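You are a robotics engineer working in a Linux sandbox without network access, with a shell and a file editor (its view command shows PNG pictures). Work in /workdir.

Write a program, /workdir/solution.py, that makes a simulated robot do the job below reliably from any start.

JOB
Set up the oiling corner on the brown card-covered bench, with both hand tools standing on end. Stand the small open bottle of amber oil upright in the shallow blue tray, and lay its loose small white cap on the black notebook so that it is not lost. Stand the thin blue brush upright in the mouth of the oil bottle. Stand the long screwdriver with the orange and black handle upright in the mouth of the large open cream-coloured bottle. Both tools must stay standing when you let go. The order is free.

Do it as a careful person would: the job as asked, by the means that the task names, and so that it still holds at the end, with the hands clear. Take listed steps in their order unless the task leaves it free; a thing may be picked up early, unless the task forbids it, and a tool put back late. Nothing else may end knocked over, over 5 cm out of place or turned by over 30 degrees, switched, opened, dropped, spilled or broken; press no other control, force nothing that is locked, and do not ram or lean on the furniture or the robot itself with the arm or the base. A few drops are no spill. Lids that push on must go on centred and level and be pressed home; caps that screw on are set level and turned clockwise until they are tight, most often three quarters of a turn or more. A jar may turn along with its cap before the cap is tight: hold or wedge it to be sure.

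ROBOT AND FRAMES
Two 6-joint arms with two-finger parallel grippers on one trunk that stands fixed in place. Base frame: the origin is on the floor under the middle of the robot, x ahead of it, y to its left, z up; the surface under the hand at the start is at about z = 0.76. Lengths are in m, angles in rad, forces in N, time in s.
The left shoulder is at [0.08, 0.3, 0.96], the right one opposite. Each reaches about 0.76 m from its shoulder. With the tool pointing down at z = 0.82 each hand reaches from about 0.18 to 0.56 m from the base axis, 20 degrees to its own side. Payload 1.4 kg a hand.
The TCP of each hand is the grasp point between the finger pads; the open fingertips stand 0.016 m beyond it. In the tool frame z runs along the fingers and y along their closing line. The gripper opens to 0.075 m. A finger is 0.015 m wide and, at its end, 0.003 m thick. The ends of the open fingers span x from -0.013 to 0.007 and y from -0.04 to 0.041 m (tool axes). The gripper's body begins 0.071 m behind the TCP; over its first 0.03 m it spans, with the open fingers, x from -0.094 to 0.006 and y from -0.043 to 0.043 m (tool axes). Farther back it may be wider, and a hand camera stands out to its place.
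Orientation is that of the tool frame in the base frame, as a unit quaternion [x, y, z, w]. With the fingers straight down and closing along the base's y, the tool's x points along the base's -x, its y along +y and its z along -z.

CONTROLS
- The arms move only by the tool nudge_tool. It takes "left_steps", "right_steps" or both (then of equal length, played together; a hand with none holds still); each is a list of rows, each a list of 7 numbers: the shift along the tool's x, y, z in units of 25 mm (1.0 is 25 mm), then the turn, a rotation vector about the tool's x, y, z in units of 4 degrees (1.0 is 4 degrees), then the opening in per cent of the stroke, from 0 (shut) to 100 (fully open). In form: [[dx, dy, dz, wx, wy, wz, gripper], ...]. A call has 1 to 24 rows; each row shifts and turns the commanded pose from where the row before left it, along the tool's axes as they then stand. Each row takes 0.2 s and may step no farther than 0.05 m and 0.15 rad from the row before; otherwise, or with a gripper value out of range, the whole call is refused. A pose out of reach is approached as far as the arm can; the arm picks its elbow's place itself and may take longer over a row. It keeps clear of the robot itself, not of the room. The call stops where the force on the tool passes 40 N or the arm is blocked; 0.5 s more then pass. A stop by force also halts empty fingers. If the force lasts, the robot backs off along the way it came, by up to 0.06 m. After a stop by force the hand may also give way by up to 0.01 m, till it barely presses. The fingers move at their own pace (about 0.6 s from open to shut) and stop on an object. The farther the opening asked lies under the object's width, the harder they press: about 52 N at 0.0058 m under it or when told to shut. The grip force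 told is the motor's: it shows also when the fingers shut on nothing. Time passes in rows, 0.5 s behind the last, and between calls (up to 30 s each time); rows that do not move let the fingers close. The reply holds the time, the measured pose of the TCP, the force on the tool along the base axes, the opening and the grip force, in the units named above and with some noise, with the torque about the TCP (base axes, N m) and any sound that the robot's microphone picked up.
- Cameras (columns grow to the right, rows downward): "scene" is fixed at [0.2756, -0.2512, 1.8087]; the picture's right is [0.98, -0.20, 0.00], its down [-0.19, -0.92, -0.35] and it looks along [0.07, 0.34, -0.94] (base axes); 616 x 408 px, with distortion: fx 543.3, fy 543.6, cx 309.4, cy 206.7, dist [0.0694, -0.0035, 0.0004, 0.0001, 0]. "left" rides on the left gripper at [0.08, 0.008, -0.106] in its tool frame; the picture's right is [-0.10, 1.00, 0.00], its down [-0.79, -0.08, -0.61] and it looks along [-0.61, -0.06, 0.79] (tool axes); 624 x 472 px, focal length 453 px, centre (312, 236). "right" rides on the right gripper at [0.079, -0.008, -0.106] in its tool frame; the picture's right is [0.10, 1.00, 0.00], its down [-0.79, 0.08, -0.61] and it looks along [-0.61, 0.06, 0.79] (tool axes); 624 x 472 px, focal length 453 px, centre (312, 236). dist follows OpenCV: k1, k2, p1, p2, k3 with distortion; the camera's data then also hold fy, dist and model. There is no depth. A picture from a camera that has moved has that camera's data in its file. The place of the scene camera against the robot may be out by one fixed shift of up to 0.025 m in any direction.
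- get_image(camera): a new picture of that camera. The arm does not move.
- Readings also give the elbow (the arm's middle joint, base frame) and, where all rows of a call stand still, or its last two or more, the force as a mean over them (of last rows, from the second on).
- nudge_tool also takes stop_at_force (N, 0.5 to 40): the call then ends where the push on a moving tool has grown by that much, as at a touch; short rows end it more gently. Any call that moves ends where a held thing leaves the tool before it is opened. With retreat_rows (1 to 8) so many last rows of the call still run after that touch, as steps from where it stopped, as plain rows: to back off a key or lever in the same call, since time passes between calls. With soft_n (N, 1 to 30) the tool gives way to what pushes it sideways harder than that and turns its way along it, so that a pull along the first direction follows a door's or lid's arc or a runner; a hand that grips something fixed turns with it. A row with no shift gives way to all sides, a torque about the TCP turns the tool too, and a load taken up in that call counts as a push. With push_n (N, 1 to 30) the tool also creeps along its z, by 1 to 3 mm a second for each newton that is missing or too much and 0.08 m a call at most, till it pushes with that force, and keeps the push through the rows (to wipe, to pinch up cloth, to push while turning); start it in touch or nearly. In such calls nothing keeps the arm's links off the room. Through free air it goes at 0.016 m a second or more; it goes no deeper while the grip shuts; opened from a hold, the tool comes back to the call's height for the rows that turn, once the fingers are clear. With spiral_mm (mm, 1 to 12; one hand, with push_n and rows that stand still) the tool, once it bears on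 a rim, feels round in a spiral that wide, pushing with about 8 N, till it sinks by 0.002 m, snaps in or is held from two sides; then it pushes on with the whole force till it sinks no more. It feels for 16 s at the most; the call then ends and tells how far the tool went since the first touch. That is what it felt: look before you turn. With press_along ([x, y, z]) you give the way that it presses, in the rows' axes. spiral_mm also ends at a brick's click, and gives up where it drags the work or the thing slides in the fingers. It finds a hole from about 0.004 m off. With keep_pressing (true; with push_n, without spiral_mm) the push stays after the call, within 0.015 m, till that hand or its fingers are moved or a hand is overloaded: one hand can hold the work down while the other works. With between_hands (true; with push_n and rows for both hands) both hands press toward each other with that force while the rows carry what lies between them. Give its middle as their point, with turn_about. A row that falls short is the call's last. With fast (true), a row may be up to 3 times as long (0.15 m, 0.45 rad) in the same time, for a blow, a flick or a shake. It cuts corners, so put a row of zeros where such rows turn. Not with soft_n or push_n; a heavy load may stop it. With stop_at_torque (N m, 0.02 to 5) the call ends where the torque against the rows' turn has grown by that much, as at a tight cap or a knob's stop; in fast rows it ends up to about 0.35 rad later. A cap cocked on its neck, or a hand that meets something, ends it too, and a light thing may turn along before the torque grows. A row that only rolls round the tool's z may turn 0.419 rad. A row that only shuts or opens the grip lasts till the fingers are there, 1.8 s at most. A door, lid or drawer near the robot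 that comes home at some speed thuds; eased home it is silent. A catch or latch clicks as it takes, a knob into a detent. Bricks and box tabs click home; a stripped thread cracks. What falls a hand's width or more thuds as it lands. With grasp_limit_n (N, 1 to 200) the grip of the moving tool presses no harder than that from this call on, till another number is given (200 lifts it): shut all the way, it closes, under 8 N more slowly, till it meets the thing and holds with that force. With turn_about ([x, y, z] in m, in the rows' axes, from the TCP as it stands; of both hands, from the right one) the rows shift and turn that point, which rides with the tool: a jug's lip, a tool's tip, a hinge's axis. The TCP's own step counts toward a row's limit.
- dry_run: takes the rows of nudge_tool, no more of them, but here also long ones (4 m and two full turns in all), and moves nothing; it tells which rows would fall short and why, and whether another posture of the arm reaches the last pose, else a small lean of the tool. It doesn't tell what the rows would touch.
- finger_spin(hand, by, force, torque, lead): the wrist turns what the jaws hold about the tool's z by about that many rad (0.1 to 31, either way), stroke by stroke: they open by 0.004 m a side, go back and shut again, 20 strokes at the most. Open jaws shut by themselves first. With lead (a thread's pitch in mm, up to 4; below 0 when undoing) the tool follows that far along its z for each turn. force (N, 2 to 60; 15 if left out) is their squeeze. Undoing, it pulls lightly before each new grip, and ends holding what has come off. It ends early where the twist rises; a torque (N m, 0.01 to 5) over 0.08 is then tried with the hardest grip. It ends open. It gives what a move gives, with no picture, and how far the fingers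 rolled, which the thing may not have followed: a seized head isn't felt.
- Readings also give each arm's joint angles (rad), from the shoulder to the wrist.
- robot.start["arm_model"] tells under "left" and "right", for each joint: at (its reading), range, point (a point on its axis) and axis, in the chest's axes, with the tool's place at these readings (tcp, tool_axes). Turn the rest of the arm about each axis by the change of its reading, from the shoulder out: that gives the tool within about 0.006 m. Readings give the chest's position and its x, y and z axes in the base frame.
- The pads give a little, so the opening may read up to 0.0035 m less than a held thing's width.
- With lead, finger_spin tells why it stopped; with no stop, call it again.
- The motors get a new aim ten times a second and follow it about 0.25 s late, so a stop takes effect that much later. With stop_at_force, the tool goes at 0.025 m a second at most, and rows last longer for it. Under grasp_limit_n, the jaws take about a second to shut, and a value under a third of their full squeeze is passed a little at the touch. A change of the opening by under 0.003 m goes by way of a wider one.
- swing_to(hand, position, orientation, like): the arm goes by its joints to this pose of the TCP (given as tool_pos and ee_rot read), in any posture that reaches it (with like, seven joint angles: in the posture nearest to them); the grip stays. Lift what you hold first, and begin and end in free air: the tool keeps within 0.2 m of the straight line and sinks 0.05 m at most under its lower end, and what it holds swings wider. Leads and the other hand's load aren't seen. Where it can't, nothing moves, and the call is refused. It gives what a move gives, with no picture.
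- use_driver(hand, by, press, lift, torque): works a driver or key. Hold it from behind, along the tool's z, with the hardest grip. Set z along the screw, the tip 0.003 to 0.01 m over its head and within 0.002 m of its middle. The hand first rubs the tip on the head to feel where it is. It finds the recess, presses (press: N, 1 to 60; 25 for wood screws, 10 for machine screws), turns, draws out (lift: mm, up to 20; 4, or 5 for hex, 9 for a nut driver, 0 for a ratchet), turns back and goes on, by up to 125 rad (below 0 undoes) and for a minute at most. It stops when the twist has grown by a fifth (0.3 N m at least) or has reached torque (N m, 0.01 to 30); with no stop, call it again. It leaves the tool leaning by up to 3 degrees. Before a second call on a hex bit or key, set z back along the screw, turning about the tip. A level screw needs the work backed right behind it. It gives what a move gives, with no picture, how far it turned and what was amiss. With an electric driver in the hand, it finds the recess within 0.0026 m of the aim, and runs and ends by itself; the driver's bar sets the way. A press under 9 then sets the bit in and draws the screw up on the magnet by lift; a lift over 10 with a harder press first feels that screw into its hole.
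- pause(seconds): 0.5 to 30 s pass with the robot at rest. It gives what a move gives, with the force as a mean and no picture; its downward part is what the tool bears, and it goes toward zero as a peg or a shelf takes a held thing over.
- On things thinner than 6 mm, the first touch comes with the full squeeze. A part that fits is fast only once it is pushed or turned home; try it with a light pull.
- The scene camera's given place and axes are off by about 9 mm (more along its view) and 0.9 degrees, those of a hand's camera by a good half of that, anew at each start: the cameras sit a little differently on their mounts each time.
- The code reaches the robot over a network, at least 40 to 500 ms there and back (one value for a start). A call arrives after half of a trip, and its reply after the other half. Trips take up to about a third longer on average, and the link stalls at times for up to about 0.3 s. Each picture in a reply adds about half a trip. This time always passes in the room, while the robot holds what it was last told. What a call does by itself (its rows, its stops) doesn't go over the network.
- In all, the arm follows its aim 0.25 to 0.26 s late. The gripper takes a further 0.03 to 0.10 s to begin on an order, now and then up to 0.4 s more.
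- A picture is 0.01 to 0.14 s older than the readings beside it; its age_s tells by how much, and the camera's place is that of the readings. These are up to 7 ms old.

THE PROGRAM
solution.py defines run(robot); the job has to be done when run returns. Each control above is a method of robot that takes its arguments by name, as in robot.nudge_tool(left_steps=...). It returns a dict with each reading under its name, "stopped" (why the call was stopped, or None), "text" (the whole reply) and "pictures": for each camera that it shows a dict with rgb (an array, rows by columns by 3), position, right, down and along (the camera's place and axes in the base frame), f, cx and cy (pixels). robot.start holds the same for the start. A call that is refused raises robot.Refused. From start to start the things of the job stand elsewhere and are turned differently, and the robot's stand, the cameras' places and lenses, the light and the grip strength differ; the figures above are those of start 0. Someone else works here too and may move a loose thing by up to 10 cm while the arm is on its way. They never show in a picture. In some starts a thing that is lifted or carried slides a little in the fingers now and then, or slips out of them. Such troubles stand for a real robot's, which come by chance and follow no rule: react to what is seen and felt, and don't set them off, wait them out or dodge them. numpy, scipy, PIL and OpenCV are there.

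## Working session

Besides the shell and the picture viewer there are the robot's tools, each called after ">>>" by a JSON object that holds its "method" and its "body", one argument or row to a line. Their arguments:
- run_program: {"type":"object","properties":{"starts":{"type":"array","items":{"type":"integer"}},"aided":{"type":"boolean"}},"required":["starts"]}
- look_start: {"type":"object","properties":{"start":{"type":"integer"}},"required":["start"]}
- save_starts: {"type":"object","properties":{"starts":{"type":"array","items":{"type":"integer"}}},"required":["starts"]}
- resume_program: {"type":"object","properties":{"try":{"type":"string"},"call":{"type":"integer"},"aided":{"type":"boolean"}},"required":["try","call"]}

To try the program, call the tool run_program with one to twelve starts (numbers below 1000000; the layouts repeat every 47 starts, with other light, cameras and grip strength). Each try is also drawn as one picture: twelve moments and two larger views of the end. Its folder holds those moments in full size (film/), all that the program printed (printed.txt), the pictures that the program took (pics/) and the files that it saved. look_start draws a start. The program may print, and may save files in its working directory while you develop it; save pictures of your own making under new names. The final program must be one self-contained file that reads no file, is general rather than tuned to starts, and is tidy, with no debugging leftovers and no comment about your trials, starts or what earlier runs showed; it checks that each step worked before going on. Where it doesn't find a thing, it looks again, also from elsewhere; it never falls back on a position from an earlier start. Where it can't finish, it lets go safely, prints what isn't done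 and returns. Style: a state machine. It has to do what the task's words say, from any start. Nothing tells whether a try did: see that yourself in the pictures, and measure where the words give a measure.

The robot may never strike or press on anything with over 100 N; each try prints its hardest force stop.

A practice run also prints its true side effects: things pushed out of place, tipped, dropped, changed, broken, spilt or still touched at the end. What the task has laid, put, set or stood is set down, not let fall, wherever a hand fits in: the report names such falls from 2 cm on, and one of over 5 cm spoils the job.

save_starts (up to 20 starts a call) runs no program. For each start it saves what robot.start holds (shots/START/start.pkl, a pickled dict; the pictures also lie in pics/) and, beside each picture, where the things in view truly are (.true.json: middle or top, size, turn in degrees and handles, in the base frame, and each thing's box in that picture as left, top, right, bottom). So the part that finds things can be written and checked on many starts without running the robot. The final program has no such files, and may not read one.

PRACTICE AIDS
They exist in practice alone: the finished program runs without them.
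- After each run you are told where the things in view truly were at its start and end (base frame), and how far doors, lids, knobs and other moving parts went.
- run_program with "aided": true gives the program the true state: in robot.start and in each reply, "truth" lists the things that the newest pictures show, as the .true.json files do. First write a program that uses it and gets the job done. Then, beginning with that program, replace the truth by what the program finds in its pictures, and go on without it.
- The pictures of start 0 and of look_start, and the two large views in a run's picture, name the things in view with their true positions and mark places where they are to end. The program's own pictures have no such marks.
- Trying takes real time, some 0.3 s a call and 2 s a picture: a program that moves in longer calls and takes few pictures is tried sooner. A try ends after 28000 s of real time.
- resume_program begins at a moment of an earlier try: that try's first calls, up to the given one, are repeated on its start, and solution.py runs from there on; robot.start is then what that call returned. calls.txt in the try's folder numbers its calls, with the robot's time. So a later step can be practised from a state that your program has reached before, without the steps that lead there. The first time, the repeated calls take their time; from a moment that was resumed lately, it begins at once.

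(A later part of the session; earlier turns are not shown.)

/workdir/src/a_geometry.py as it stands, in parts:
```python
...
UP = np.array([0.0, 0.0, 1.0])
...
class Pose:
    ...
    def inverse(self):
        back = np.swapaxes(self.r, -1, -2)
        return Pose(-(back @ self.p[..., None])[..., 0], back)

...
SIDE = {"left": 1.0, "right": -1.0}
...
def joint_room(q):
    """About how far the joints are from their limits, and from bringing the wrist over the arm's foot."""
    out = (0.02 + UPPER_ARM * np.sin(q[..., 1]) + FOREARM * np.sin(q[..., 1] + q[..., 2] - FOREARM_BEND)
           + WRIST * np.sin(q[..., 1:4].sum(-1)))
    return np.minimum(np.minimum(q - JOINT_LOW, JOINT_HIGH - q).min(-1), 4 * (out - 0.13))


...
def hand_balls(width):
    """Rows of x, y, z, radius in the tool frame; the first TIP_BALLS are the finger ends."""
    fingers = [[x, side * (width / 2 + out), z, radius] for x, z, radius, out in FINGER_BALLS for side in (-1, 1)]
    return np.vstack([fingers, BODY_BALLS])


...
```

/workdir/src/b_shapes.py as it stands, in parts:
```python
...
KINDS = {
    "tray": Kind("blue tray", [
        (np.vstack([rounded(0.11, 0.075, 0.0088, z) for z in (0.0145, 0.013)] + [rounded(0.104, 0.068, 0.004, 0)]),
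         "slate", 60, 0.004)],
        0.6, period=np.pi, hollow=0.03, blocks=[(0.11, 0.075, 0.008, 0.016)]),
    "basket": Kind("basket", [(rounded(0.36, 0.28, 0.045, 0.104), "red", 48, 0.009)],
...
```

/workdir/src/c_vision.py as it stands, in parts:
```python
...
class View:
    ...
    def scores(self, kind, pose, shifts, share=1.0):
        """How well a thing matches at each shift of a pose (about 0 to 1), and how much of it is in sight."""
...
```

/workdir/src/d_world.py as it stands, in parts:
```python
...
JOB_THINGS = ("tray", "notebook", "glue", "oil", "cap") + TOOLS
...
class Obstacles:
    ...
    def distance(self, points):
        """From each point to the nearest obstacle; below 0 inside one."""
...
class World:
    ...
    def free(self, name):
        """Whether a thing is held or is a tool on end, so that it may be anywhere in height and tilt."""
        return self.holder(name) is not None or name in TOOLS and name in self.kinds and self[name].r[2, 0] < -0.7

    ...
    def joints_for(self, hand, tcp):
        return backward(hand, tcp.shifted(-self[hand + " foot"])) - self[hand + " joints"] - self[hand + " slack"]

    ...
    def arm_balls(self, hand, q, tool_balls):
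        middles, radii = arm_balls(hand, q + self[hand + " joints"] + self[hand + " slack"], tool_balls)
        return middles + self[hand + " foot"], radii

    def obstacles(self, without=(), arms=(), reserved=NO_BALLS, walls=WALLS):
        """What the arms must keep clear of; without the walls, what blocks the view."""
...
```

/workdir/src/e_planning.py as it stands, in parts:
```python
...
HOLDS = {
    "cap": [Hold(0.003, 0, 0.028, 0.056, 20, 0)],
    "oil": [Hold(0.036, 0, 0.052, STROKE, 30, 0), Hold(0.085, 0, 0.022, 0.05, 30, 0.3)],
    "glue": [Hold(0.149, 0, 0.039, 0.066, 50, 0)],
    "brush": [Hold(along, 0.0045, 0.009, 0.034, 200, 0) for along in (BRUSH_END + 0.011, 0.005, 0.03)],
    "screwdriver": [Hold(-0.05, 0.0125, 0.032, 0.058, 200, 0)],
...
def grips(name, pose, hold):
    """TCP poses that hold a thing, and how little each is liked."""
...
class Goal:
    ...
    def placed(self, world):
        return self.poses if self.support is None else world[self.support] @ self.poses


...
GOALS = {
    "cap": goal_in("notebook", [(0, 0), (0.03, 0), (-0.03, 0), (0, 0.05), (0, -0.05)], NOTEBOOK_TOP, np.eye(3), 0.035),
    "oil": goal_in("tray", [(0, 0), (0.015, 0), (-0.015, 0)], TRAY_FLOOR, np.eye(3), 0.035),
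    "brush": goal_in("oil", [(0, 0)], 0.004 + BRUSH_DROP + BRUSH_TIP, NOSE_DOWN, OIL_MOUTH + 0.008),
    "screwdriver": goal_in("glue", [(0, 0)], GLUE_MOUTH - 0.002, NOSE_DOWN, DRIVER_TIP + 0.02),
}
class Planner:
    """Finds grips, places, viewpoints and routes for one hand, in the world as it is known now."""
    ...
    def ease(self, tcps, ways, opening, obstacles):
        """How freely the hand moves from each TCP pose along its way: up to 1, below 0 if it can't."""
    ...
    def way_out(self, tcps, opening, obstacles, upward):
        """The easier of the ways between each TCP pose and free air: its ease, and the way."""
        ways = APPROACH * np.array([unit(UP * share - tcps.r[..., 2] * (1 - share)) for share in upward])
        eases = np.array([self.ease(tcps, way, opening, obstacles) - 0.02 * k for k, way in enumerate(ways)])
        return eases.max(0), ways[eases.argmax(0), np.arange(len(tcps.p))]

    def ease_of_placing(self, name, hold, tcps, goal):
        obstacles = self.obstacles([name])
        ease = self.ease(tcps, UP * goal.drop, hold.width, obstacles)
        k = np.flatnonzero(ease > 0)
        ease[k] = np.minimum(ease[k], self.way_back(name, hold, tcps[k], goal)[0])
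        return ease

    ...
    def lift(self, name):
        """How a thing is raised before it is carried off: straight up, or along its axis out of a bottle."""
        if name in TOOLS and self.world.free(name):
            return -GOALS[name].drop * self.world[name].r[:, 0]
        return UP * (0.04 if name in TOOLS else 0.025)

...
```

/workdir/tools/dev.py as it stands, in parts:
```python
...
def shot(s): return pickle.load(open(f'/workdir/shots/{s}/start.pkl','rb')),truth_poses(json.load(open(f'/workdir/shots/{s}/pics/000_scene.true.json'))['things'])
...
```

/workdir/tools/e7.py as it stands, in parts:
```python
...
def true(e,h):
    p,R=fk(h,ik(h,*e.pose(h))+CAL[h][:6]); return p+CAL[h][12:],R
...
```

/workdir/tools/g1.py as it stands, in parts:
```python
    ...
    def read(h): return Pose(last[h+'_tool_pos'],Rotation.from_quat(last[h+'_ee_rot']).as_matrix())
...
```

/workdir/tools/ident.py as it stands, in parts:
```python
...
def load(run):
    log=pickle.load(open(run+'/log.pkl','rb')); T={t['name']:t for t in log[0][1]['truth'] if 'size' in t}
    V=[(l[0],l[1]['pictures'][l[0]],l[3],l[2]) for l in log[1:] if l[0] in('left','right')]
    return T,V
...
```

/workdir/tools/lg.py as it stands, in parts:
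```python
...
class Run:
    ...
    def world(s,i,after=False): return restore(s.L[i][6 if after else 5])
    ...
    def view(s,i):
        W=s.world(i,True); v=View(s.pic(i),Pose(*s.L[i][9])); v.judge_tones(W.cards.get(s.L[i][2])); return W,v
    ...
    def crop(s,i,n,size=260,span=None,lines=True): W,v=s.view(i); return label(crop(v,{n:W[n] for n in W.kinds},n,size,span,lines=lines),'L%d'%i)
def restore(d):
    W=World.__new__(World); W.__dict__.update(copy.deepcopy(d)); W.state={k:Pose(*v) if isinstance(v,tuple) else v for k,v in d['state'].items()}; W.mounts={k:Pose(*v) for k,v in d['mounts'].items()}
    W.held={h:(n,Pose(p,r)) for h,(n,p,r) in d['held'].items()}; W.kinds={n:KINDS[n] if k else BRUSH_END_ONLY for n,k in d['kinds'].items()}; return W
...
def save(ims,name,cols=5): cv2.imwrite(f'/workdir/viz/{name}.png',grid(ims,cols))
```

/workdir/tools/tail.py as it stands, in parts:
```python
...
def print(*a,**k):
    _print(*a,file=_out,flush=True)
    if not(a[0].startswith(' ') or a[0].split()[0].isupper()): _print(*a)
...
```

>>> {"method": "run_program", "body": {
  "starts": [1,3,9,12],
  "aided": true
}}

```text
start 1: the program ran to its end; ended at 523 s after 234 calls; force stops 0; side effects: none; picture: runs/016_start1/film.png
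truly, at the start (base frame, m): small oil bottle middle [0.623, -0.136, 0.809], turned -13.0 degrees; bobbin tray middle [0.47, 0.01, 0.769], turned 90.0 degrees; small lint brush middle [0.4, -0.091, 0.764], turned -173.0 degrees; cross screwdriver middle [0.291, -0.093, 0.775], turned -89.0 degrees; large glue bottle middle [0.508, -0.124, 0.846], turned 98.0 degrees; lid middle [0.37, 0.06, 0.768], turned 90.0 degrees; tally book middle [0.295, 0.264, 0.768], turned -166.0 degrees; masking tape roll middle [0.432, -0.2, 0.782], turned 90.0 degrees; shoe upper middle [0.578, 0.211, 0.829], its own corners [[0.586, 0.293, 0.813], [0.522, 0.272, 0.814], [0.567, 0.112, 0.813], [0.644, 0.137, 0.811]], 100% lying open; shoe upper middle [0.577, 0.211, 0.826], its own corners [[0.586, 0.293, 0.811], [0.522, 0.272, 0.81], [0.567, 0.112, 0.81], [0.643, 0.137, 0.809]], 100% lying open; shoe upper middle [0.577, 0.211, 0.824], its own corners [[0.586, 0.293, 0.807], [0.522, 0.272, 0.808], [0.567, 0.112, 0.807], [0.643, 0.137, 0.807]], 100% lying open; shoe upper middle [0.577, 0.211, 0.821], its own corners [[0.586, 0.293, 0.805], [0.522, 0.272, 0.805], [0.567, 0.112, 0.804], [0.643, 0.137, 0.804]], 100% lying open; shoe upper middle [0.578, 0.211, 0.818], its own corners [[0.586, 0.293, 0.802], [0.522, 0.272, 0.802], [0.568, 0.112, 0.802], [0.643, 0.137, 0.802]], 100% lying open; shoe upper middle [0.578, 0.211, 0.816], its own corners [[0.586, 0.293, 0.8], [0.523, 0.272, 0.8], [0.568, 0.112, 0.8], [0.643, 0.137, 0.8]], 100% lying open; red basket middle [0.627, 0.196, 0.814], turned 108.0 degrees; black insole board pack middle [0.627, 0.196, 0.782], turned 108.0 degrees
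truly, at the end (base frame, m): small oil bottle middle [0.471, 0.005, 0.814], turned -3.0 degrees; bobbin tray middle [0.471, 0.01, 0.769], turned 90.0 degrees; small lint brush middle [0.473, 0.007, 0.825], turned 180.0 degrees; cross screwdriver middle [0.505, -0.123, 0.928], turned 131.0 degrees; large glue bottle middle [0.508, -0.124, 0.846], turned 98.0 degrees; lid middle [0.298, 0.262, 0.781], turned 111.0 degrees; tally book middle [0.295, 0.264, 0.768], turned -166.0 degrees; masking tape roll middle [0.432, -0.2, 0.782], turned 90.0 degrees
end t522 calls 234 cpu 60

start 3: the program ran to its end; ended at 518 s after 150 calls; force stops 0; side effects: none; picture: runs/016_start3/film.png
truly, at the start (base frame, m): small oil bottle middle [0.557, -0.318, 0.809], turned -153.0 degrees; bobbin tray middle [0.42, -0.09, 0.769], turned 90.0 degrees; small lint brush middle [0.314, -0.254, 0.764], turned -97.0 degrees; cross screwdriver middle [0.223, -0.11, 0.777], turned -89.0 degrees; large glue bottle middle [0.427, -0.203, 0.846], turned -2.0 degrees; lid middle [0.32, -0.04, 0.768], turned 90.0 degrees; tally book middle [0.3, 0.12, 0.768], turned 180.0 degrees; shoe upper middle [0.528, 0.111, 0.829], its own corners [[0.536, 0.193, 0.813], [0.472, 0.172, 0.814], [0.517, 0.012, 0.813], [0.594, 0.037, 0.811]], 100% lying open; shoe upper middle [0.527, 0.111, 0.826], its own corners [[0.536, 0.193, 0.811], [0.472, 0.172, 0.81], [0.517, 0.012, 0.81], [0.593, 0.037, 0.809]], 100% lying open; shoe upper middle [0.527, 0.111, 0.824], its own corners [[0.536, 0.193, 0.807], [0.472, 0.172, 0.808], [0.517, 0.012, 0.807], [0.593, 0.037, 0.807]], 100% lying open; shoe upper middle [0.527, 0.111, 0.821], its own corners [[0.536, 0.193, 0.805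], [0.472, 0.172, 0.805], [0.517, 0.012, 0.804], [0.593, 0.037, 0.804]], 100% lying open; shoe upper middle [0.528, 0.111, 0.818], its own corners [[0.536, 0.193, 0.802], [0.472, 0.172, 0.802], [0.518, 0.012, 0.802], [0.593, 0.037, 0.802]], 100% lying open; shoe upper middle [0.528, 0.111, 0.816], its own corners [[0.536, 0.193, 0.8], [0.473, 0.172, 0.8], [0.518, 0.012, 0.8], [0.593, 0.037, 0.8]], 100% lying open; red basket middle [0.577, 0.096, 0.814], turned 108.0 degrees; black insole board pack middle [0.577, 0.096, 0.782], turned 108.0 degrees; shoe upper middle [0.631, 0.098, 0.813], its own corners [[0.583, 0.159, 0.837], [0.642, 0.182, 0.818], [0.696, 0.025, 0.813], [0.622, -0.001, 0.825]], 100% lying open
truly, at the end (base frame, m): small oil bottle middle [0.423, -0.094, 0.814], turned -114.0 degrees; bobbin tray middle [0.42, -0.09, 0.769], turned 90.0 degrees; small lint brush middle [0.424, -0.094, 0.825], turned 85.0 degrees; cross screwdriver middle [0.223, -0.11, 0.777], turned -89.0 degrees; large glue bottle middle [0.426, -0.202, 0.846], turned 0.0 degrees; lid middle [0.297, 0.12, 0.781], turned 105.0 degrees; tally book middle [0.3, 0.12, 0.768], turned -180.0 degrees; masking tape roll middle [0.382, -0.3, 0.782], turned 90.0 degrees
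reach: things have moved about the blue brush
plan: there is no room for standing the screwdriver in the cream bottle
plan: there is no room for standing the screwdriver in the cream bottle
plan: there is no room for standing the screwdriver in the cream bottle
plan: there is no room for standing the screwdriver in the cream bottle
plan: there is no room for standing the screwdriver in the cream bottle
plan: there is no room for standing the screwdriver in the cream bottle
Not done: standing the screwdriver in the cream bottle
end t333 calls 150 cpu 247

start 9: the program ran to its end; ended at 379 s after 181 calls; force stops 0; side effects: none; picture: runs/016_start9/film.png
truly, at the start (base frame, m): small oil bottle middle [0.697, -0.148, 0.809], turned -19.0 degrees; bobbin tray middle [0.52, 0.01, 0.769], turned 90.0 degrees; small lint brush middle [0.455, -0.12, 0.764], turned 15.0 degrees; cross screwdriver middle [0.335, -0.068, 0.775], turned 75.0 degrees; large glue bottle middle [0.6, -0.181, 0.846], turned 106.0 degrees; lid middle [0.42, 0.06, 0.768], turned 90.0 degrees; tally book middle [0.361, 0.204, 0.768], turned 3.0 degrees; masking tape roll middle [0.482, -0.2, 0.782], turned 90.0 degrees; shoe upper middle [0.628, 0.211, 0.829], its own corners [[0.636, 0.293, 0.813], [0.572, 0.272, 0.814], [0.617, 0.112, 0.813], [0.694, 0.137, 0.811]], 100% lying open; shoe upper middle [0.627, 0.211, 0.826], its own corners [[0.636, 0.293, 0.811], [0.572, 0.272, 0.81], [0.617, 0.112, 0.81], [0.693, 0.137, 0.809]], 100% lying open; shoe upper middle [0.627, 0.211, 0.824], its own corners [[0.636, 0.293, 0.807], [0.572, 0.272, 0.808], [0.617, 0.112, 0.807], [0.693, 0.137, 0.807]], 100% lying open; shoe upper middle [0.627, 0.211, 0.821], its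 own corners [[0.636, 0.293, 0.805], [0.572, 0.272, 0.805], [0.617, 0.112, 0.804], [0.693, 0.137, 0.804]], 100% lying open; shoe upper middle [0.628, 0.211, 0.818], its own corners [[0.636, 0.293, 0.802], [0.572, 0.272, 0.802], [0.618, 0.112, 0.802], [0.693, 0.137, 0.802]], 100% lying open; shoe upper middle [0.628, 0.211, 0.816], its own corners [[0.636, 0.293, 0.8], [0.573, 0.272, 0.8], [0.618, 0.112, 0.8], [0.693, 0.137, 0.8]], 100% lying open; red basket middle [0.677, 0.196, 0.814], turned 108.0 degrees; strap snippet middle [0.428, -0.012, 0.762], its own corners [[0.436, -0.021, 0.762], [0.433, -0.002, 0.762], [0.419, -0.004, 0.762], [0.422, -0.023, 0.762]], 100% lying open
truly, at the end (base frame, m): small oil bottle middle [0.697, -0.148, 0.809], turned -19.0 degrees; bobbin tray middle [0.52, 0.01, 0.769], turned 90.0 degrees; small lint brush middle [0.455, -0.12, 0.764], turned 15.0 degrees; cross screwdriver middle [0.607, -0.179, 0.93], turned -173.0 degrees; large glue bottle middle [0.613, -0.18, 0.846], turned 125.0 degrees; lid middle [0.365, 0.205, 0.781], turned 124.0 degrees; tally book middle [0.361, 0.204, 0.768], turned 3.0 degrees
grasp: the fingers don't hold the cream bottle
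grasp: the fingers don't hold the cream bottle
plan: there is no room for standing the oil bottle in the tray
plan: there is no room for standing the oil bottle in the tray
plan: there is no room for standing the oil bottle in the tray
plan: there is no room for standing the oil bottle in the tray
plan: there is no room for standing the brush in the oil bottle
plan: there is no room for standing the brush in the oil bottle
plan: there is no room for standing the brush in the oil bottle
reach: the left hand can't go there
plan: there is no room for standing the brush in the oil bottle
plan: there is no room for standing the brush in the oil bottle
plan: there is no room for standing the brush in the oil bottle
Not done: standing the oil bottle in the tray
Not done: standing the brush in the oil bottle
end t359 calls 181 cpu 102

start 12: the program ran to its end; ended at 384 s after 210 calls; force stops 0; side effects: none; picture: runs/016_start12/film.png
truly, at the start (base frame, m): small oil bottle middle [0.557, -0.264, 0.809], turned 75.0 degrees; bobbin tray middle [0.42, -0.04, 0.769], turned 90.0 degrees; small lint brush middle [0.293, -0.081, 0.766], turned -94.0 degrees; cross screwdriver middle [0.23, -0.095, 0.777], turned -98.0 degrees; large glue bottle middle [0.458, -0.174, 0.846], turned 98.0 degrees; lid middle [0.32, 0.01, 0.768], turned 90.0 degrees; tally book middle [0.26, 0.243, 0.768], turned -88.0 degrees; masking tape roll middle [0.382, -0.25, 0.782], turned 90.0 degrees; small tape roll middle [0.625, -0.267, 0.766], turned 90.0 degrees; water bottle middle [0.662, -0.323, 0.855], turned 90.0 degrees; lid middle [0.662, -0.323, 0.945], turned 90.0 degrees; strap snippet middle [0.328, -0.062, 0.762], its own corners [[0.336,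 -0.071, 0.762], [0.333, -0.052, 0.762], [0.319, -0.054, 0.762], [0.322, -0.073, 0.762]], 100% lying open; shoe upper middle [0.528, 0.161, 0.829], its own corners [[0.536, 0.243, 0.813], [0.472, 0.222, 0.814], [0.517, 0.062, 0.813], [0.594, 0.087, 0.811]], 100% lying open; shoe upper middle [0.527, 0.161, 0.826], its own corners [[0.536, 0.243, 0.811], [0.472, 0.222, 0.81], [0.517, 0.062, 0.81], [0.593, 0.087, 0.809]], 100% lying open; shoe upper middle [0.527, 0.161, 0.824], its own corners [[0.536, 0.243, 0.807], [0.472, 0.222, 0.808], [0.517, 0.062, 0.807], [0.593, 0.087, 0.807]], 100% lying open; shoe upper middle [0.527, 0.161, 0.821], its own corners [[0.536, 0.243, 0.805], [0.472, 0.222, 0.805], [0.517, 0.062, 0.804], [0.593, 0.087, 0.804]], 100% lying open
truly, at the end (base frame, m): small oil bottle middle [0.423, -0.041, 0.814], turned 100.0 degrees; bobbin tray middle [0.42, -0.04, 0.769], turned 90.0 degrees; small lint brush middle [0.425, -0.043, 0.824], turned 179.0 degrees; cross screwdriver middle [0.459, -0.17, 0.929], turned 12.0 degrees; large glue bottle middle [0.458, -0.174, 0.846], turned 98.0 degrees; lid middle [0.261, 0.24, 0.781], turned 100.0 degrees; tally book middle [0.26, 0.243, 0.768], turned -88.0 degrees; masking tape roll middle [0.382, -0.25, 0.782], turned 90.0 degrees
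end t384 calls 210 cpu 46
```

```bash
cd /workdir; grep -n -A32 "REACH oil" runs/016_start9/dev.txt | head -50 | cut -c1-170; echo; grep -n -B3 -A12 "REACH brush" runs/016_start3/dev.txt | head -50| cut -c1-170; cd tools;  cat > /tmp/a.py <<'E'
exec(open('/workdir/tools/lg.py').read())
R=Run('016_start9'); print([(e[1],round(e[3]['right_width'],4)) for e in R.log if e[0]=='reply' and e[2].get('right_steps',[[1]*7])[0][6]==0][:6])
R=Run('016_start3'); W=restore([e for e in R.S if e[2]=='plan' and e[3]=='screwdriver'][0][4]); P=W['screwdriver']; print(P.p,P.r, W['glue'].p,W['oil'].p,W['left foot'],W['right foot'],np.degrees(W['right joints']))
name='screwdriver'; hold=HOLDS[name][0]; tcps,dis=grips(name,P,hold)
for h in SIDE:
    pl=Planner(W,h); e,aw=pl.way_out(tcps,hold.opening,pl.obstacles(),(0,.5,1)); e2=pl.ease(tcps,pl.lift(name),hold.width,pl.obstacles([name]))
    e0=pl.ease(tcps,UP*0,hold.opening,pl.obstacles()); jr=joint_room(W.joints_for(h,tcps))
    print('  ',h,'room',(jr>.03).sum(),'at grip',(e0>0).sum(),e0.max().round(2),'approach',(e>0).sum(),e.max().round(2),'lift',(np.minimum(e,e2)>0).sum())
    for k in np.argsort(-e0)[:6]:
        g=tcps[k].inverse()@P; t=GOALS[name].placed(W)@g.inverse(); ep=pl.ease_of_placing(name,hold,t,GOALS[name])
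        m,r=W.arm_balls(h,W.joints_for(h,tcps[k]),hand_balls(hold.opening)); gp=pl.obstacles().distance(m)-r; gp[:22]*=2.5
        print('      k',k,'ease %.2f %.2f %.2f'%(e0[k],e[k],e2[k]),'axis in hand',g.r[:,0].round(2),'z',tcps.r[k,:,2],'place %.2f'%ep.max(),'room',jr[k].round(2),'ball',gp.argmin(),gp.min().round(3))
E
python /tmp/a.py
```

```text
46:REACH oil c59 t118 cpu26 right glue m1.71 w39 tilt49 
47-   L21 c63 s tra-0.45/0.2 not+0.96/0.7 glu+0.88/1.0 oil+0.75/1.0 cap+0.94/1.0 scr+0.67/0.9 bru+0.90/0.5
48-   L22 c64 r glu+0.91/1.0 oil+0.77/0.9 bru+0.99/0.6
49-      settle 3.0: 2.9 strain 3.5 err [-0.8  2.5  1.1]
50-      settle 3.0: 38.6 6.8 3.9 2.0 strain 2.1 err [-1.4  0.9  1.2]
51-   L23 c68 r glu+0.88/0.9 oil+0.78/0.8
52-      settle 1.7: 17.0 1.4 strain 6.0 err [-0.9 -0.9 -0.5]
53-      settle 2.0: 8.6 0.8 strain 7.5 err [-0.8  0.3  0.1]
54-GRASP oil c70 t142 cpu27  
55-grasp: the fingers don't hold the cream bottle
56-RECOVER oil c71 t144 cpu27  
57-CHOOSE oil c73 t148 cpu27  
58-   L24 c76 s tra+0.95/1.0 not+0.98/1.0 glu+0.93/1.0 oil+0.78/1.0 cap+0.94/1.0 scr+0.70/1.0 bru+0.78/1.0
59-FIND oil c76 t155 cpu28  
60-PLAN oil c76 t155 cpu28  
61:REACH oil c76 t155 cpu34 right glue m1.69 w39 tilt49 
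62-   L25 c79 s tra-0.46/0.2 not+0.97/0.7 glu+0.89/1.0 oil+0.75/1.0 cap+0.94/1.0 scr+0.67/0.9 bru+0.90/0.5
63-   L26 c80 r glu+0.92/1.0 oil+0.76/0.9 bru+0.99/0.5
64-      settle 3.0: 4.7 6.3 1.1 strain 1.3 err [-0.   0.8  0.8]
65-      settle 3.0: 37.0 2.0 strain 4.0 err [ 0.8 -1.4  1.2]
66-   L27 c84 r glu+0.90/0.9 oil+0.76/0.8
67-      settle 1.7: 19.4 3.9 0.9 strain 4.7 err [-0.6  0.1 -0.3]
68-      settle 2.0: 9.1 4.1 2.5 strain 6.0 err [ 0.3 -0.1  2.5]
69-GRASP oil c88 t179 cpu36  
70-grasp: the fingers don't hold the cream bottle
71-RECOVER oil c89 t181 cpu36  
72-CHOOSE oil c91 t184 cpu36  
73-   L28 c94 s tra+0.95/1.0 not+0.98/1.0 glu+0.94/1.0 oil+0.77/1.0 cap+0.94/1.0 scr+0.70/1.0 bru+0.78/1.0
74-FIND oil c94 t192 cpu36  
75-PLAN oil c94 t192 cpu36  
76-plan: there is no room for standing the oil bottle in the tray
77-RECOVER oil c94 t192 cpu36  
78-CHOOSE oil c94 t192 cpu36  
79-   L29 c95 s tra+0.95/1.0 not+0.98/1.0 glu+0.93/1.0 oil+0.78/1.0 cap+0.94/1.0 scr+0.70/1.0 bru+0.78/1.0
80-FIND oil c95 t192 cpu37  
81-PLAN oil c95 t192 cpu37  
82-plan: there is no room for standing the oil bottle in the tray
83-RECOVER oil c95 t192 cpu37  
84-CHOOSE oil c95 t192 cpu37  
85-   L30 c96 s tra+0.95/1.0 not+0.98/1.0 glu+0.94/1.0 oil+0.78/1.0 cap+0.94/1.0 scr+0.70/1.0 bru+0.78/1.0
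86-FIND oil c96 t192 cpu37  
87-PLAN oil c96 t192 cpu37  
88-plan: there is no room for standing the oil bottle in the tray
89-RECOVER oil c96 t192 cpu37  
90-CHOOSE oil c96 t192 cpu37  
91-   L31 c97 s tra+0.95/1.0 not+0.98/1.0 glu+0.94/1.0 oil+0.78/1.0 cap+0.94/1.0 scr+0.70/1.0 bru+0.78/1.0
92-FIND oil c97 t192 cpu38  
93-PLAN oil c97 t192 cpu38  

72-   L29 c91 s tra+0.91/0.9 not+1.00/1.0 glu+0.96/1.0 oil+0.69/0.8 cap+0.99/1.0 scr+0.74/1.0 bru+0.76/1.0
73-FIND brush c91 t209 cpu26  
74-PLAN brush c91 t209 cpu26  
75:REACH brush c91 t209 cpu27 left brush m1.70 w9 tilt34 
76-   L30 c95 s tra+0.87/0.8 not+1.00/0.7 glu+0.96/0.7 oil+0.68/0.8 cap+0.98/1.0 scr+0.69/0.3
77-   L31 c96 l bru!1.00/0.9
78-reach: things have moved about the blue brush
79-RECOVER brush c96 t221 cpu28  
80-CHOOSE brush c96 t221 cpu28  
81-   L32 c99 s tra+0.91/0.9 not+1.00/1.0 glu+0.97/1.0 oil+0.68/0.8 cap+0.99/1.0 scr+0.74/1.0 bru!0.76/1.0
82-FIND brush c99 t230 cpu29  
83-PLAN brush c99 t230 cpu29  
84:REACH brush c99 t230 cpu30 left brush m1.73 w9 tilt33 
85-   L33 c102 s tra+0.83/0.8 not+1.00/0.7 glu+0.96/0.6 oil+0.67/0.8 cap+0.99/1.0 scr+0.77/0.4 bru-0.40/0.3
86-   L34 c103 l bru+0.90/1.0
87-      settle 3.0: 4.7 2.1 strain 5.9 err [-1.6  0.6 -1.3]
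88-      settle 3.0: 35.0 1.3 strain 4.9 err [ 0.  -1.2 -0.5]
89-   L35 c106 l bru+0.88/1.0
90-      settle 1.7: 12.7 2.2 0.9 strain 5.3 err [-0.9  0.2  0.2]
91-      settle 3.5: 10.7 1.8 strain 5.8 err [ 1.2 -0.9  1. ]
92-GRASP brush c109 t250 cpu31  
93-      settle 4.0: 40.0 9.0 1.3 strain 12.6 err [ 1.1 -0.6  0. ]
94-   L36 c113 l 
95-CARRY brush c113 t256 cpu31 width 0.0075 
96-   L37 c116 l glu+0.93/0.8 cap+0.62/0.4
[(71, 0.0264), (89, 0.0267)]
[ 0.208 -0.105  0.773] [[-0.045  0.999 -0.006]
 [-0.994 -0.046 -0.102]
 [-0.102  0.002  0.995]] [ 0.415 -0.202  0.761] [ 0.413 -0.091  0.766] [-0.022  0.008  0.005] [-0.004 -0.002  0.002] [-0.836  0.336  0.057  1.394 -2.391  0.603]
   left room 59 at grip 0 -0.02 approach 0 -0.02 lift 0
      k 113 ease -0.02 -0.02 -0.02 axis in hand [-0.98 -0.   -0.17] z [-0.135  0.279 -0.951] place -1.91 room 0.03 ball 14 -0.028
      k 107 ease -0.06 -0.06 -0.06 axis in hand [-1.    0.   -0.09] z [-0.286  0.197 -0.938] place -1.98 room 0.02 ball 20 -0.017
      k 139 ease -0.16 -0.16 -0.16 axis in hand [-0.94  0.   -0.34] z [ 0.297  0.419 -0.858] place -1.91 room 0.01 ball 39 -0.044
      k 121 ease -0.20 -0.20 -0.20 axis in hand [-0.97 -0.   -0.26] z [ 0.016  0.356 -0.934] place -1.91 room 0.0 ball 25 -0.018
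      k 57 ease -0.57 -0.57 0.80 axis in hand [-0.94  0.    0.34] z [-0.289 -0.236 -0.928] place -1.44 room 0.61 ball 14 -0.006
      k 67 ease -0.58 -0.58 0.80 axis in hand [-0.97  0.    0.26] z [-0.293 -0.15  -0.944] place -1.55 room 0.58 ball 14 -0.006
   right room 89 at grip 0 -0.06 approach 0 -0.06 lift 0
      k 6 ease -0.06 -0.06 -0.06 axis in hand [ 0.71 -0.    0.71] z [-0.238 -0.624 -0.744] place 1.00 room 0.02 ball 20 -0.038
      k 12 ease -0.63 -0.63 -0.32 axis in hand [0.77 0.   0.64] z [-0.14  -0.556 -0.819] place 1.00 room 0.2 ball 20 -0.006
      k 86 ease -0.66 -0.66 0.77 axis in hand [ 1.   -0.    0.09] z [-0.294  0.024 -0.956] place 1.00 room 0.64 ball 15 -0.007
      k 106 ease -0.67 -0.67 0.75 axis in hand [ 1.   -0.   -0.09] z [-0.286  0.197 -0.938] place 0.18 room 0.7 ball 15 -0.007
      k 76 ease -0.67 -0.67 0.74 axis in hand [ 0.98 -0.    0.17] z [-0.294 -0.063 -0.954] place 1.00 room 0.62 ball 15 -0.007
      k 96 ease -0.67 -0.67 0.76 axis in hand [1. 0. 0.] z [-0.291  0.111 -0.95 ] place 0.94 room 0.67 ball 15 -0.007
```

View /workdir/runs/016_start1/film.png

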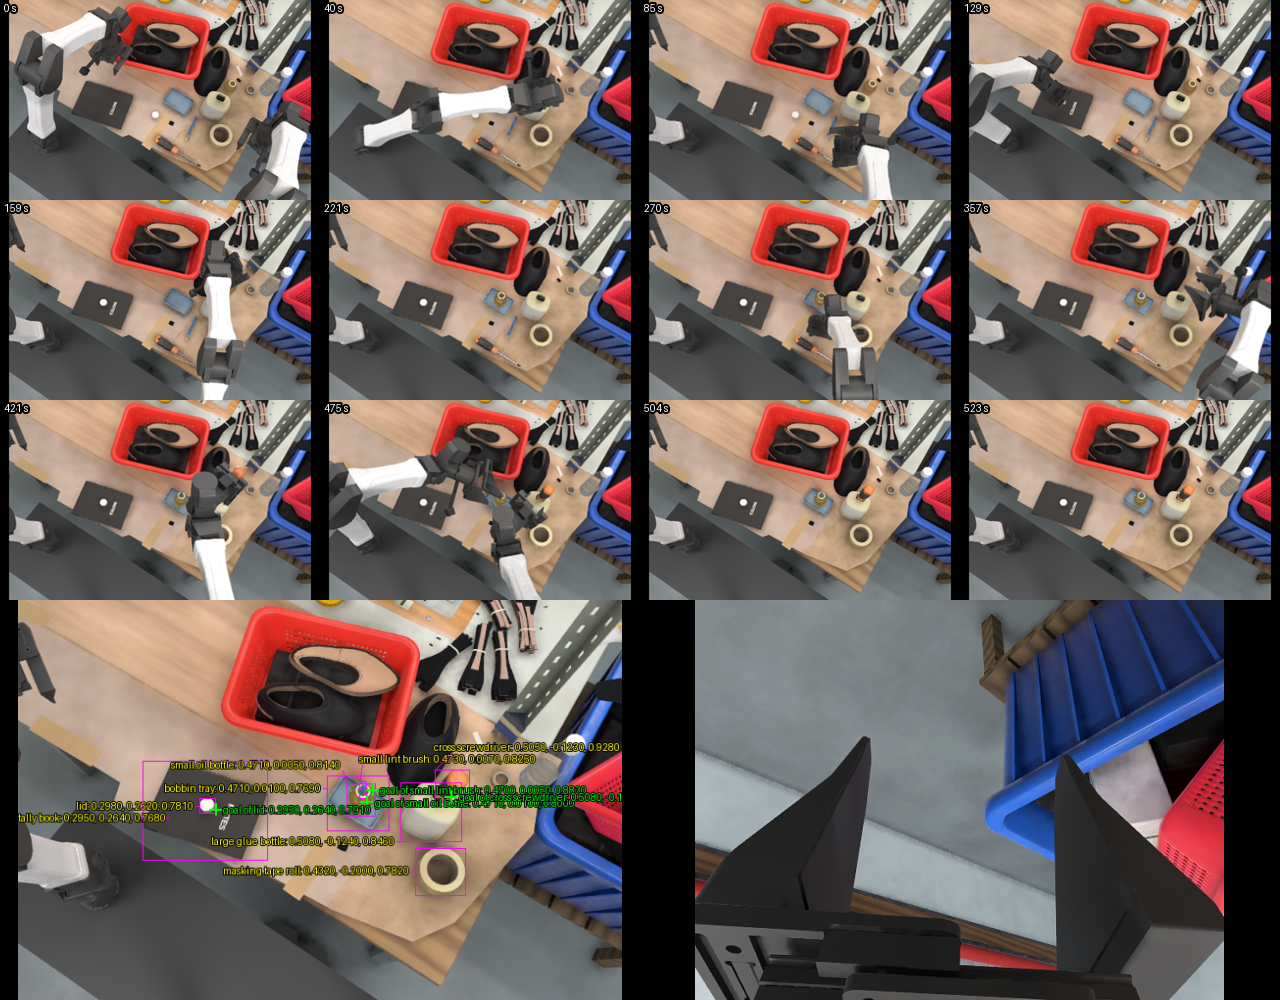

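```bash
cd /workdir/tools; export OMP_NUM_THREADS=1 OPENBLAS_NUM_THREADS=1; cat > /tmp/a.py <<'E'
exec(open('/workdir/tools/lg.py').read())
for r in ['014','015_start1','015_start3','015_start12','016_start1','016_start3','016_start9','016_start12']:
    R=Run(r); T=shot(int(R.d.split('start')[-1]))[1]
    for st in [e for e in R.S if e[2]=='choose'][:1]:
        W=restore(st[4]) if r!='014' else None
        S=st[4]['state']; print(r,' '.join('%s%s'%(n[:3],((S[n][0]-T[n].p)*1e3).round().astype(int)) for n in JOB_THINGS if n in S),'feet',(S['left foot']*1e3).round(),(S['right foot']*1e3).round(), 'scr pitch %.1f'%np.degrees(S['screwdriver'][1][2,0]))
R=Run('016_start3'); ims=[]
for i in range(len(R.L)):
    W=R.world(i,True)
    if 'brush' in W.kinds and i<37 and 'brush' in R.L[i][8]: print(i,R.L[i][2][0],'yaw %.0f'%np.degrees(np.arctan2(W['brush'].r[1,0],W['brush'].r[0,0])),end=' | ')
for i in (0,31,32,34,35): ims.append(R.crop(i,'brush',250,.075))
for i in (0,31,32,34,35): ims.append(R.crop(i,'brush',250,.075,lines=False))
save(ims,'a',5)
E
python /tmp/a.py; head -20 ../runs/016_start3/dev.txt | cut -c1-170
```

```text
014 tra[-4  2 -2] not[-5  4  1] glu[-1  3  0] oil[-3  1 -1] cap[-5  4  0] bru[-6  1  0] scr[-6  0 -2] feet [-0.  6.  1.] [12.  3.  9.] scr pitch -1.8
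015_start1 tra[-4  5  0] not[-7  7  0] glu[-2  5  0] cap[-4  6  1] bru[-3  4  1] scr[ -3   6 -11] feet [ 8.  8. -2.] [20. -1.  3.] scr pitch -3.1
015_start3 tra[-12   4   0] not[-13   7   1] glu[-12   3   0] cap[-11   4   1] bru[-13   4   1] scr[-12   8  -7] feet [-16.   4.  -5.] [-1. -1.  2.] scr pitch 2.4
015_start12 tra[-4 -2 -1] not[-7 -2  0] glu[-1 -2 -1] cap[-4 -2  0] bru[-3 -2  1] scr[-2  2 -1] feet [ 4. -3. -6.] [-4. -6. -2.] scr pitch -1.9
016_start1 tra[-4  6 -1] not[-6  9  0] glu[-2  7  1] oil[-2  6 -1] cap[-4  8  0] bru[-4  6  0] scr[-5  7 -1] feet [5. 7. 8.] [17. -1.  2.] scr pitch -5.9
016_start3 tra[-13   1   1] not[-12   5   0] glu[-12   0   0] oil[-12  -1   0] cap[-11   3   0] bru[-14   1   1] scr[-9  5 -3] feet [-22.   5.  -6.] [-5. -0.  4.] scr pitch -6.5
016_start9 tra[ 0 -6  0] not[ 2 -5  0] glu[ 3 -5  0] oil[ 2 -5  0] cap[-3 -4  0] bru[-1 -7  3] scr[-3 -7 -7] feet [ 1. -3. -7.] [11.  2. -4.] scr pitch -1.0
016_start12 tra[-6 -4  1] not[-8 -6  0] glu[-1 -3  0] oil[-1 -4 -1] cap[-5 -4  0] bru[-4 -4  0] scr[-5 -4 -7] feet [ 4. -6.  2.] [ 4. -1. -7.] scr pitch 0.4
0 s yaw -98 | 1 s yaw -98 | 3 l yaw -99 | 4 l yaw -99 | 6 l yaw -99 | 8 r yaw -98 | 9 r yaw -98 | 11 r yaw -98 | 12 s yaw -98 | 13 s yaw -98 | 18 s yaw -98 | 19 s yaw -98 | 20 s yaw -98 | 21 s yaw -98 | 27 l yaw -98 | 28 s yaw -98 | 29 s yaw -98 | 31 l yaw 83 | 32 s yaw -97 | 34 l yaw -97 | 35 l yaw -98 | SURVEY None c4 t10 cpu0  
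   L0 c5 s tra!0.94/1.0 bas!0.99/1.0 not!0.98/1.0 glu!0.95/1.0 oil!0.64/1.0 cap!0.95/1.0 scr!0.88/1.0 bru!0.72/1.0 tap!0.97/1.0 sho!0.91/1.0
   L1 c6 s tra+0.95/1.0 not+1.00/1.0 glu+0.95/1.0 oil+0.65/1.0 cap+0.93/1.0 scr+0.86/0.7 bru+0.76/1.0
   L2 c8 l tra+0.97/0.9
   L3 c10 l glu+0.88/0.9 oil+0.88/0.9 bru+0.97/1.0
   L4 c12 l scr-0.40/0.2 bru+0.99/1.0
   L5 c15 l glu+0.99/0.8 oil+0.77/1.0
   L6 c17 l tra+0.78/0.4 cap-0.45/0.2 scr+0.71/1.0 bru+0.99/0.6
   L7 c20 r tra+0.64/0.8 cap+0.73/1.0
   L8 c22 r tra+0.96/0.4 glu-0.70/1.0 oil-0.39/0.5 bru+0.98/1.0
   L9 c24 r scr+0.74/0.6 bru+0.97/1.0
   L10 c26 r oil+0.78/1.0
   L11 c28 r tra+0.94/0.5 cap+0.87/0.8 scr+0.71/1.0 bru+0.85/0.4
CHOOSE None c28 t83 cpu12  
   L12 c30 s tra+0.96/1.0 not+1.00/1.0 glu+0.96/1.0 oil+0.66/1.0 cap+0.94/1.0 scr+0.73/1.0 bru+0.76/1.0
FIND cap c30 t89 cpu13  
PLAN cap c30 t89 cpu13  
REACH cap c30 t89 cpu17 right cap m1.79 w28 tilt29 
   L13 c33 s tra+0.96/0.7 not+0.99/1.0 glu+0.89/1.0 oil+0.67/1.0 scr+0.72/0.7 bru+0.78/0.6
   L14 c34 r tra+1.00/0.5 not+0.97/0.7 cap+0.79/1.0
```

View /workdir/viz/a.png

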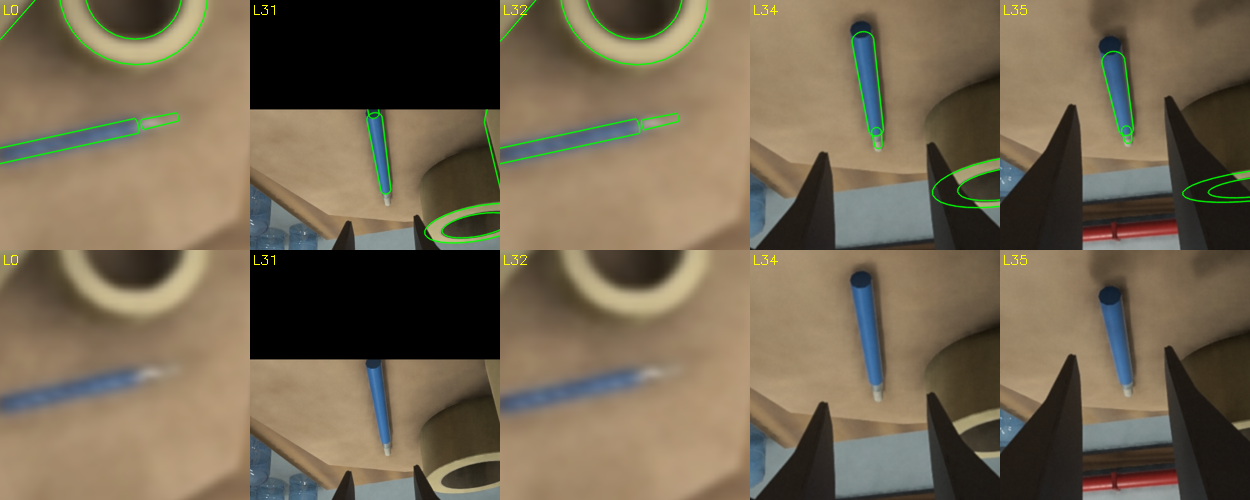

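```bash
cd /workdir/tools; export OMP_NUM_THREADS=1 OPENBLAS_NUM_THREADS=1; cat > /tmp/a.py <<'E'
exec(open('/workdir/tools/lg.py').read())
import collections
print(collections.Counter((t['name'][:8],t['centre'][2],t['tilt'],tuple(t['foot_top_z'])) for s in range(39) for t in json.load(open(f'/workdir/shots/{s}/pics/000_scene.true.json'))['things'] if t['name'] in('cross screwdriver','small lint brush')).most_common())
ims=[]
for r in ['016_start1','016_start3','016_start9','016_start12']:
    R=Run(r); k=0
    for i in range(len(R.L)):
        if R.L[i][2]!='scene' and 'screwdriver' in R.L[i][8] and k<3:
            W,v=R.view(i)
            if W.free('screwdriver') or v.scores(KINDS['screwdriver'],W['screwdriver'],np.zeros((1,3)))[1][0]<.75: continue
            k+=1; ims.append(crop(v,{'screwdriver':W['screwdriver']},'screwdriver',330,.115))
    ims+=[ims[-1]*0]*(3-k)
save(ims,'a',4)
E
python /tmp/a.py
```

```text
[(('small li', 0.764, 0, (0.76, 0.769)), 18), (('cross sc', 0.777, 0, (0.761, 0.792)), 13), (('small li', 0.766, 0, (0.761, 0.77)), 11), (('cross sc', 0.775, 0, (0.76, 0.791)), 11), (('cross sc', 0.777, 2, (0.759, 0.795)), 6), (('cross sc', 0.775, 2, (0.757, 0.794)), 4), (('small li', 0.767, 2, (0.76, 0.774)), 1), (('cross sc', 0.775, 2, (0.757, 0.793)), 1), (('small li', 0.765, 16, (0.758, 0.772)), 1), (('small li', 0.766, 5, (0.761, 0.771)), 1), (('small li', 0.766, 13, (0.76, 0.771)), 1), (('small li', 0.766, 2, (0.759, 0.772)), 1), (('small li', 0.766, 2, (0.76, 0.773)), 1), (('small li', 0.767, 4, (0.76, 0.774)), 1), (('cross sc', 0.776, 2, (0.759, 0.793)), 1), (('small li', 0.765, 1, (0.759, 0.771)), 1), (('cross sc', 0.775, 0, (0.759, 0.791)), 1), (('small li', 0.766, 1, (0.76, 0.771)), 1), (('cross sc', 0.777, 1, (0.759, 0.794)), 1), (('small li', 0.765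, 0, (0.76, 0.77)), 1), (('cross sc', 0.775, 1, (0.758, 0.792)), 1)]
```

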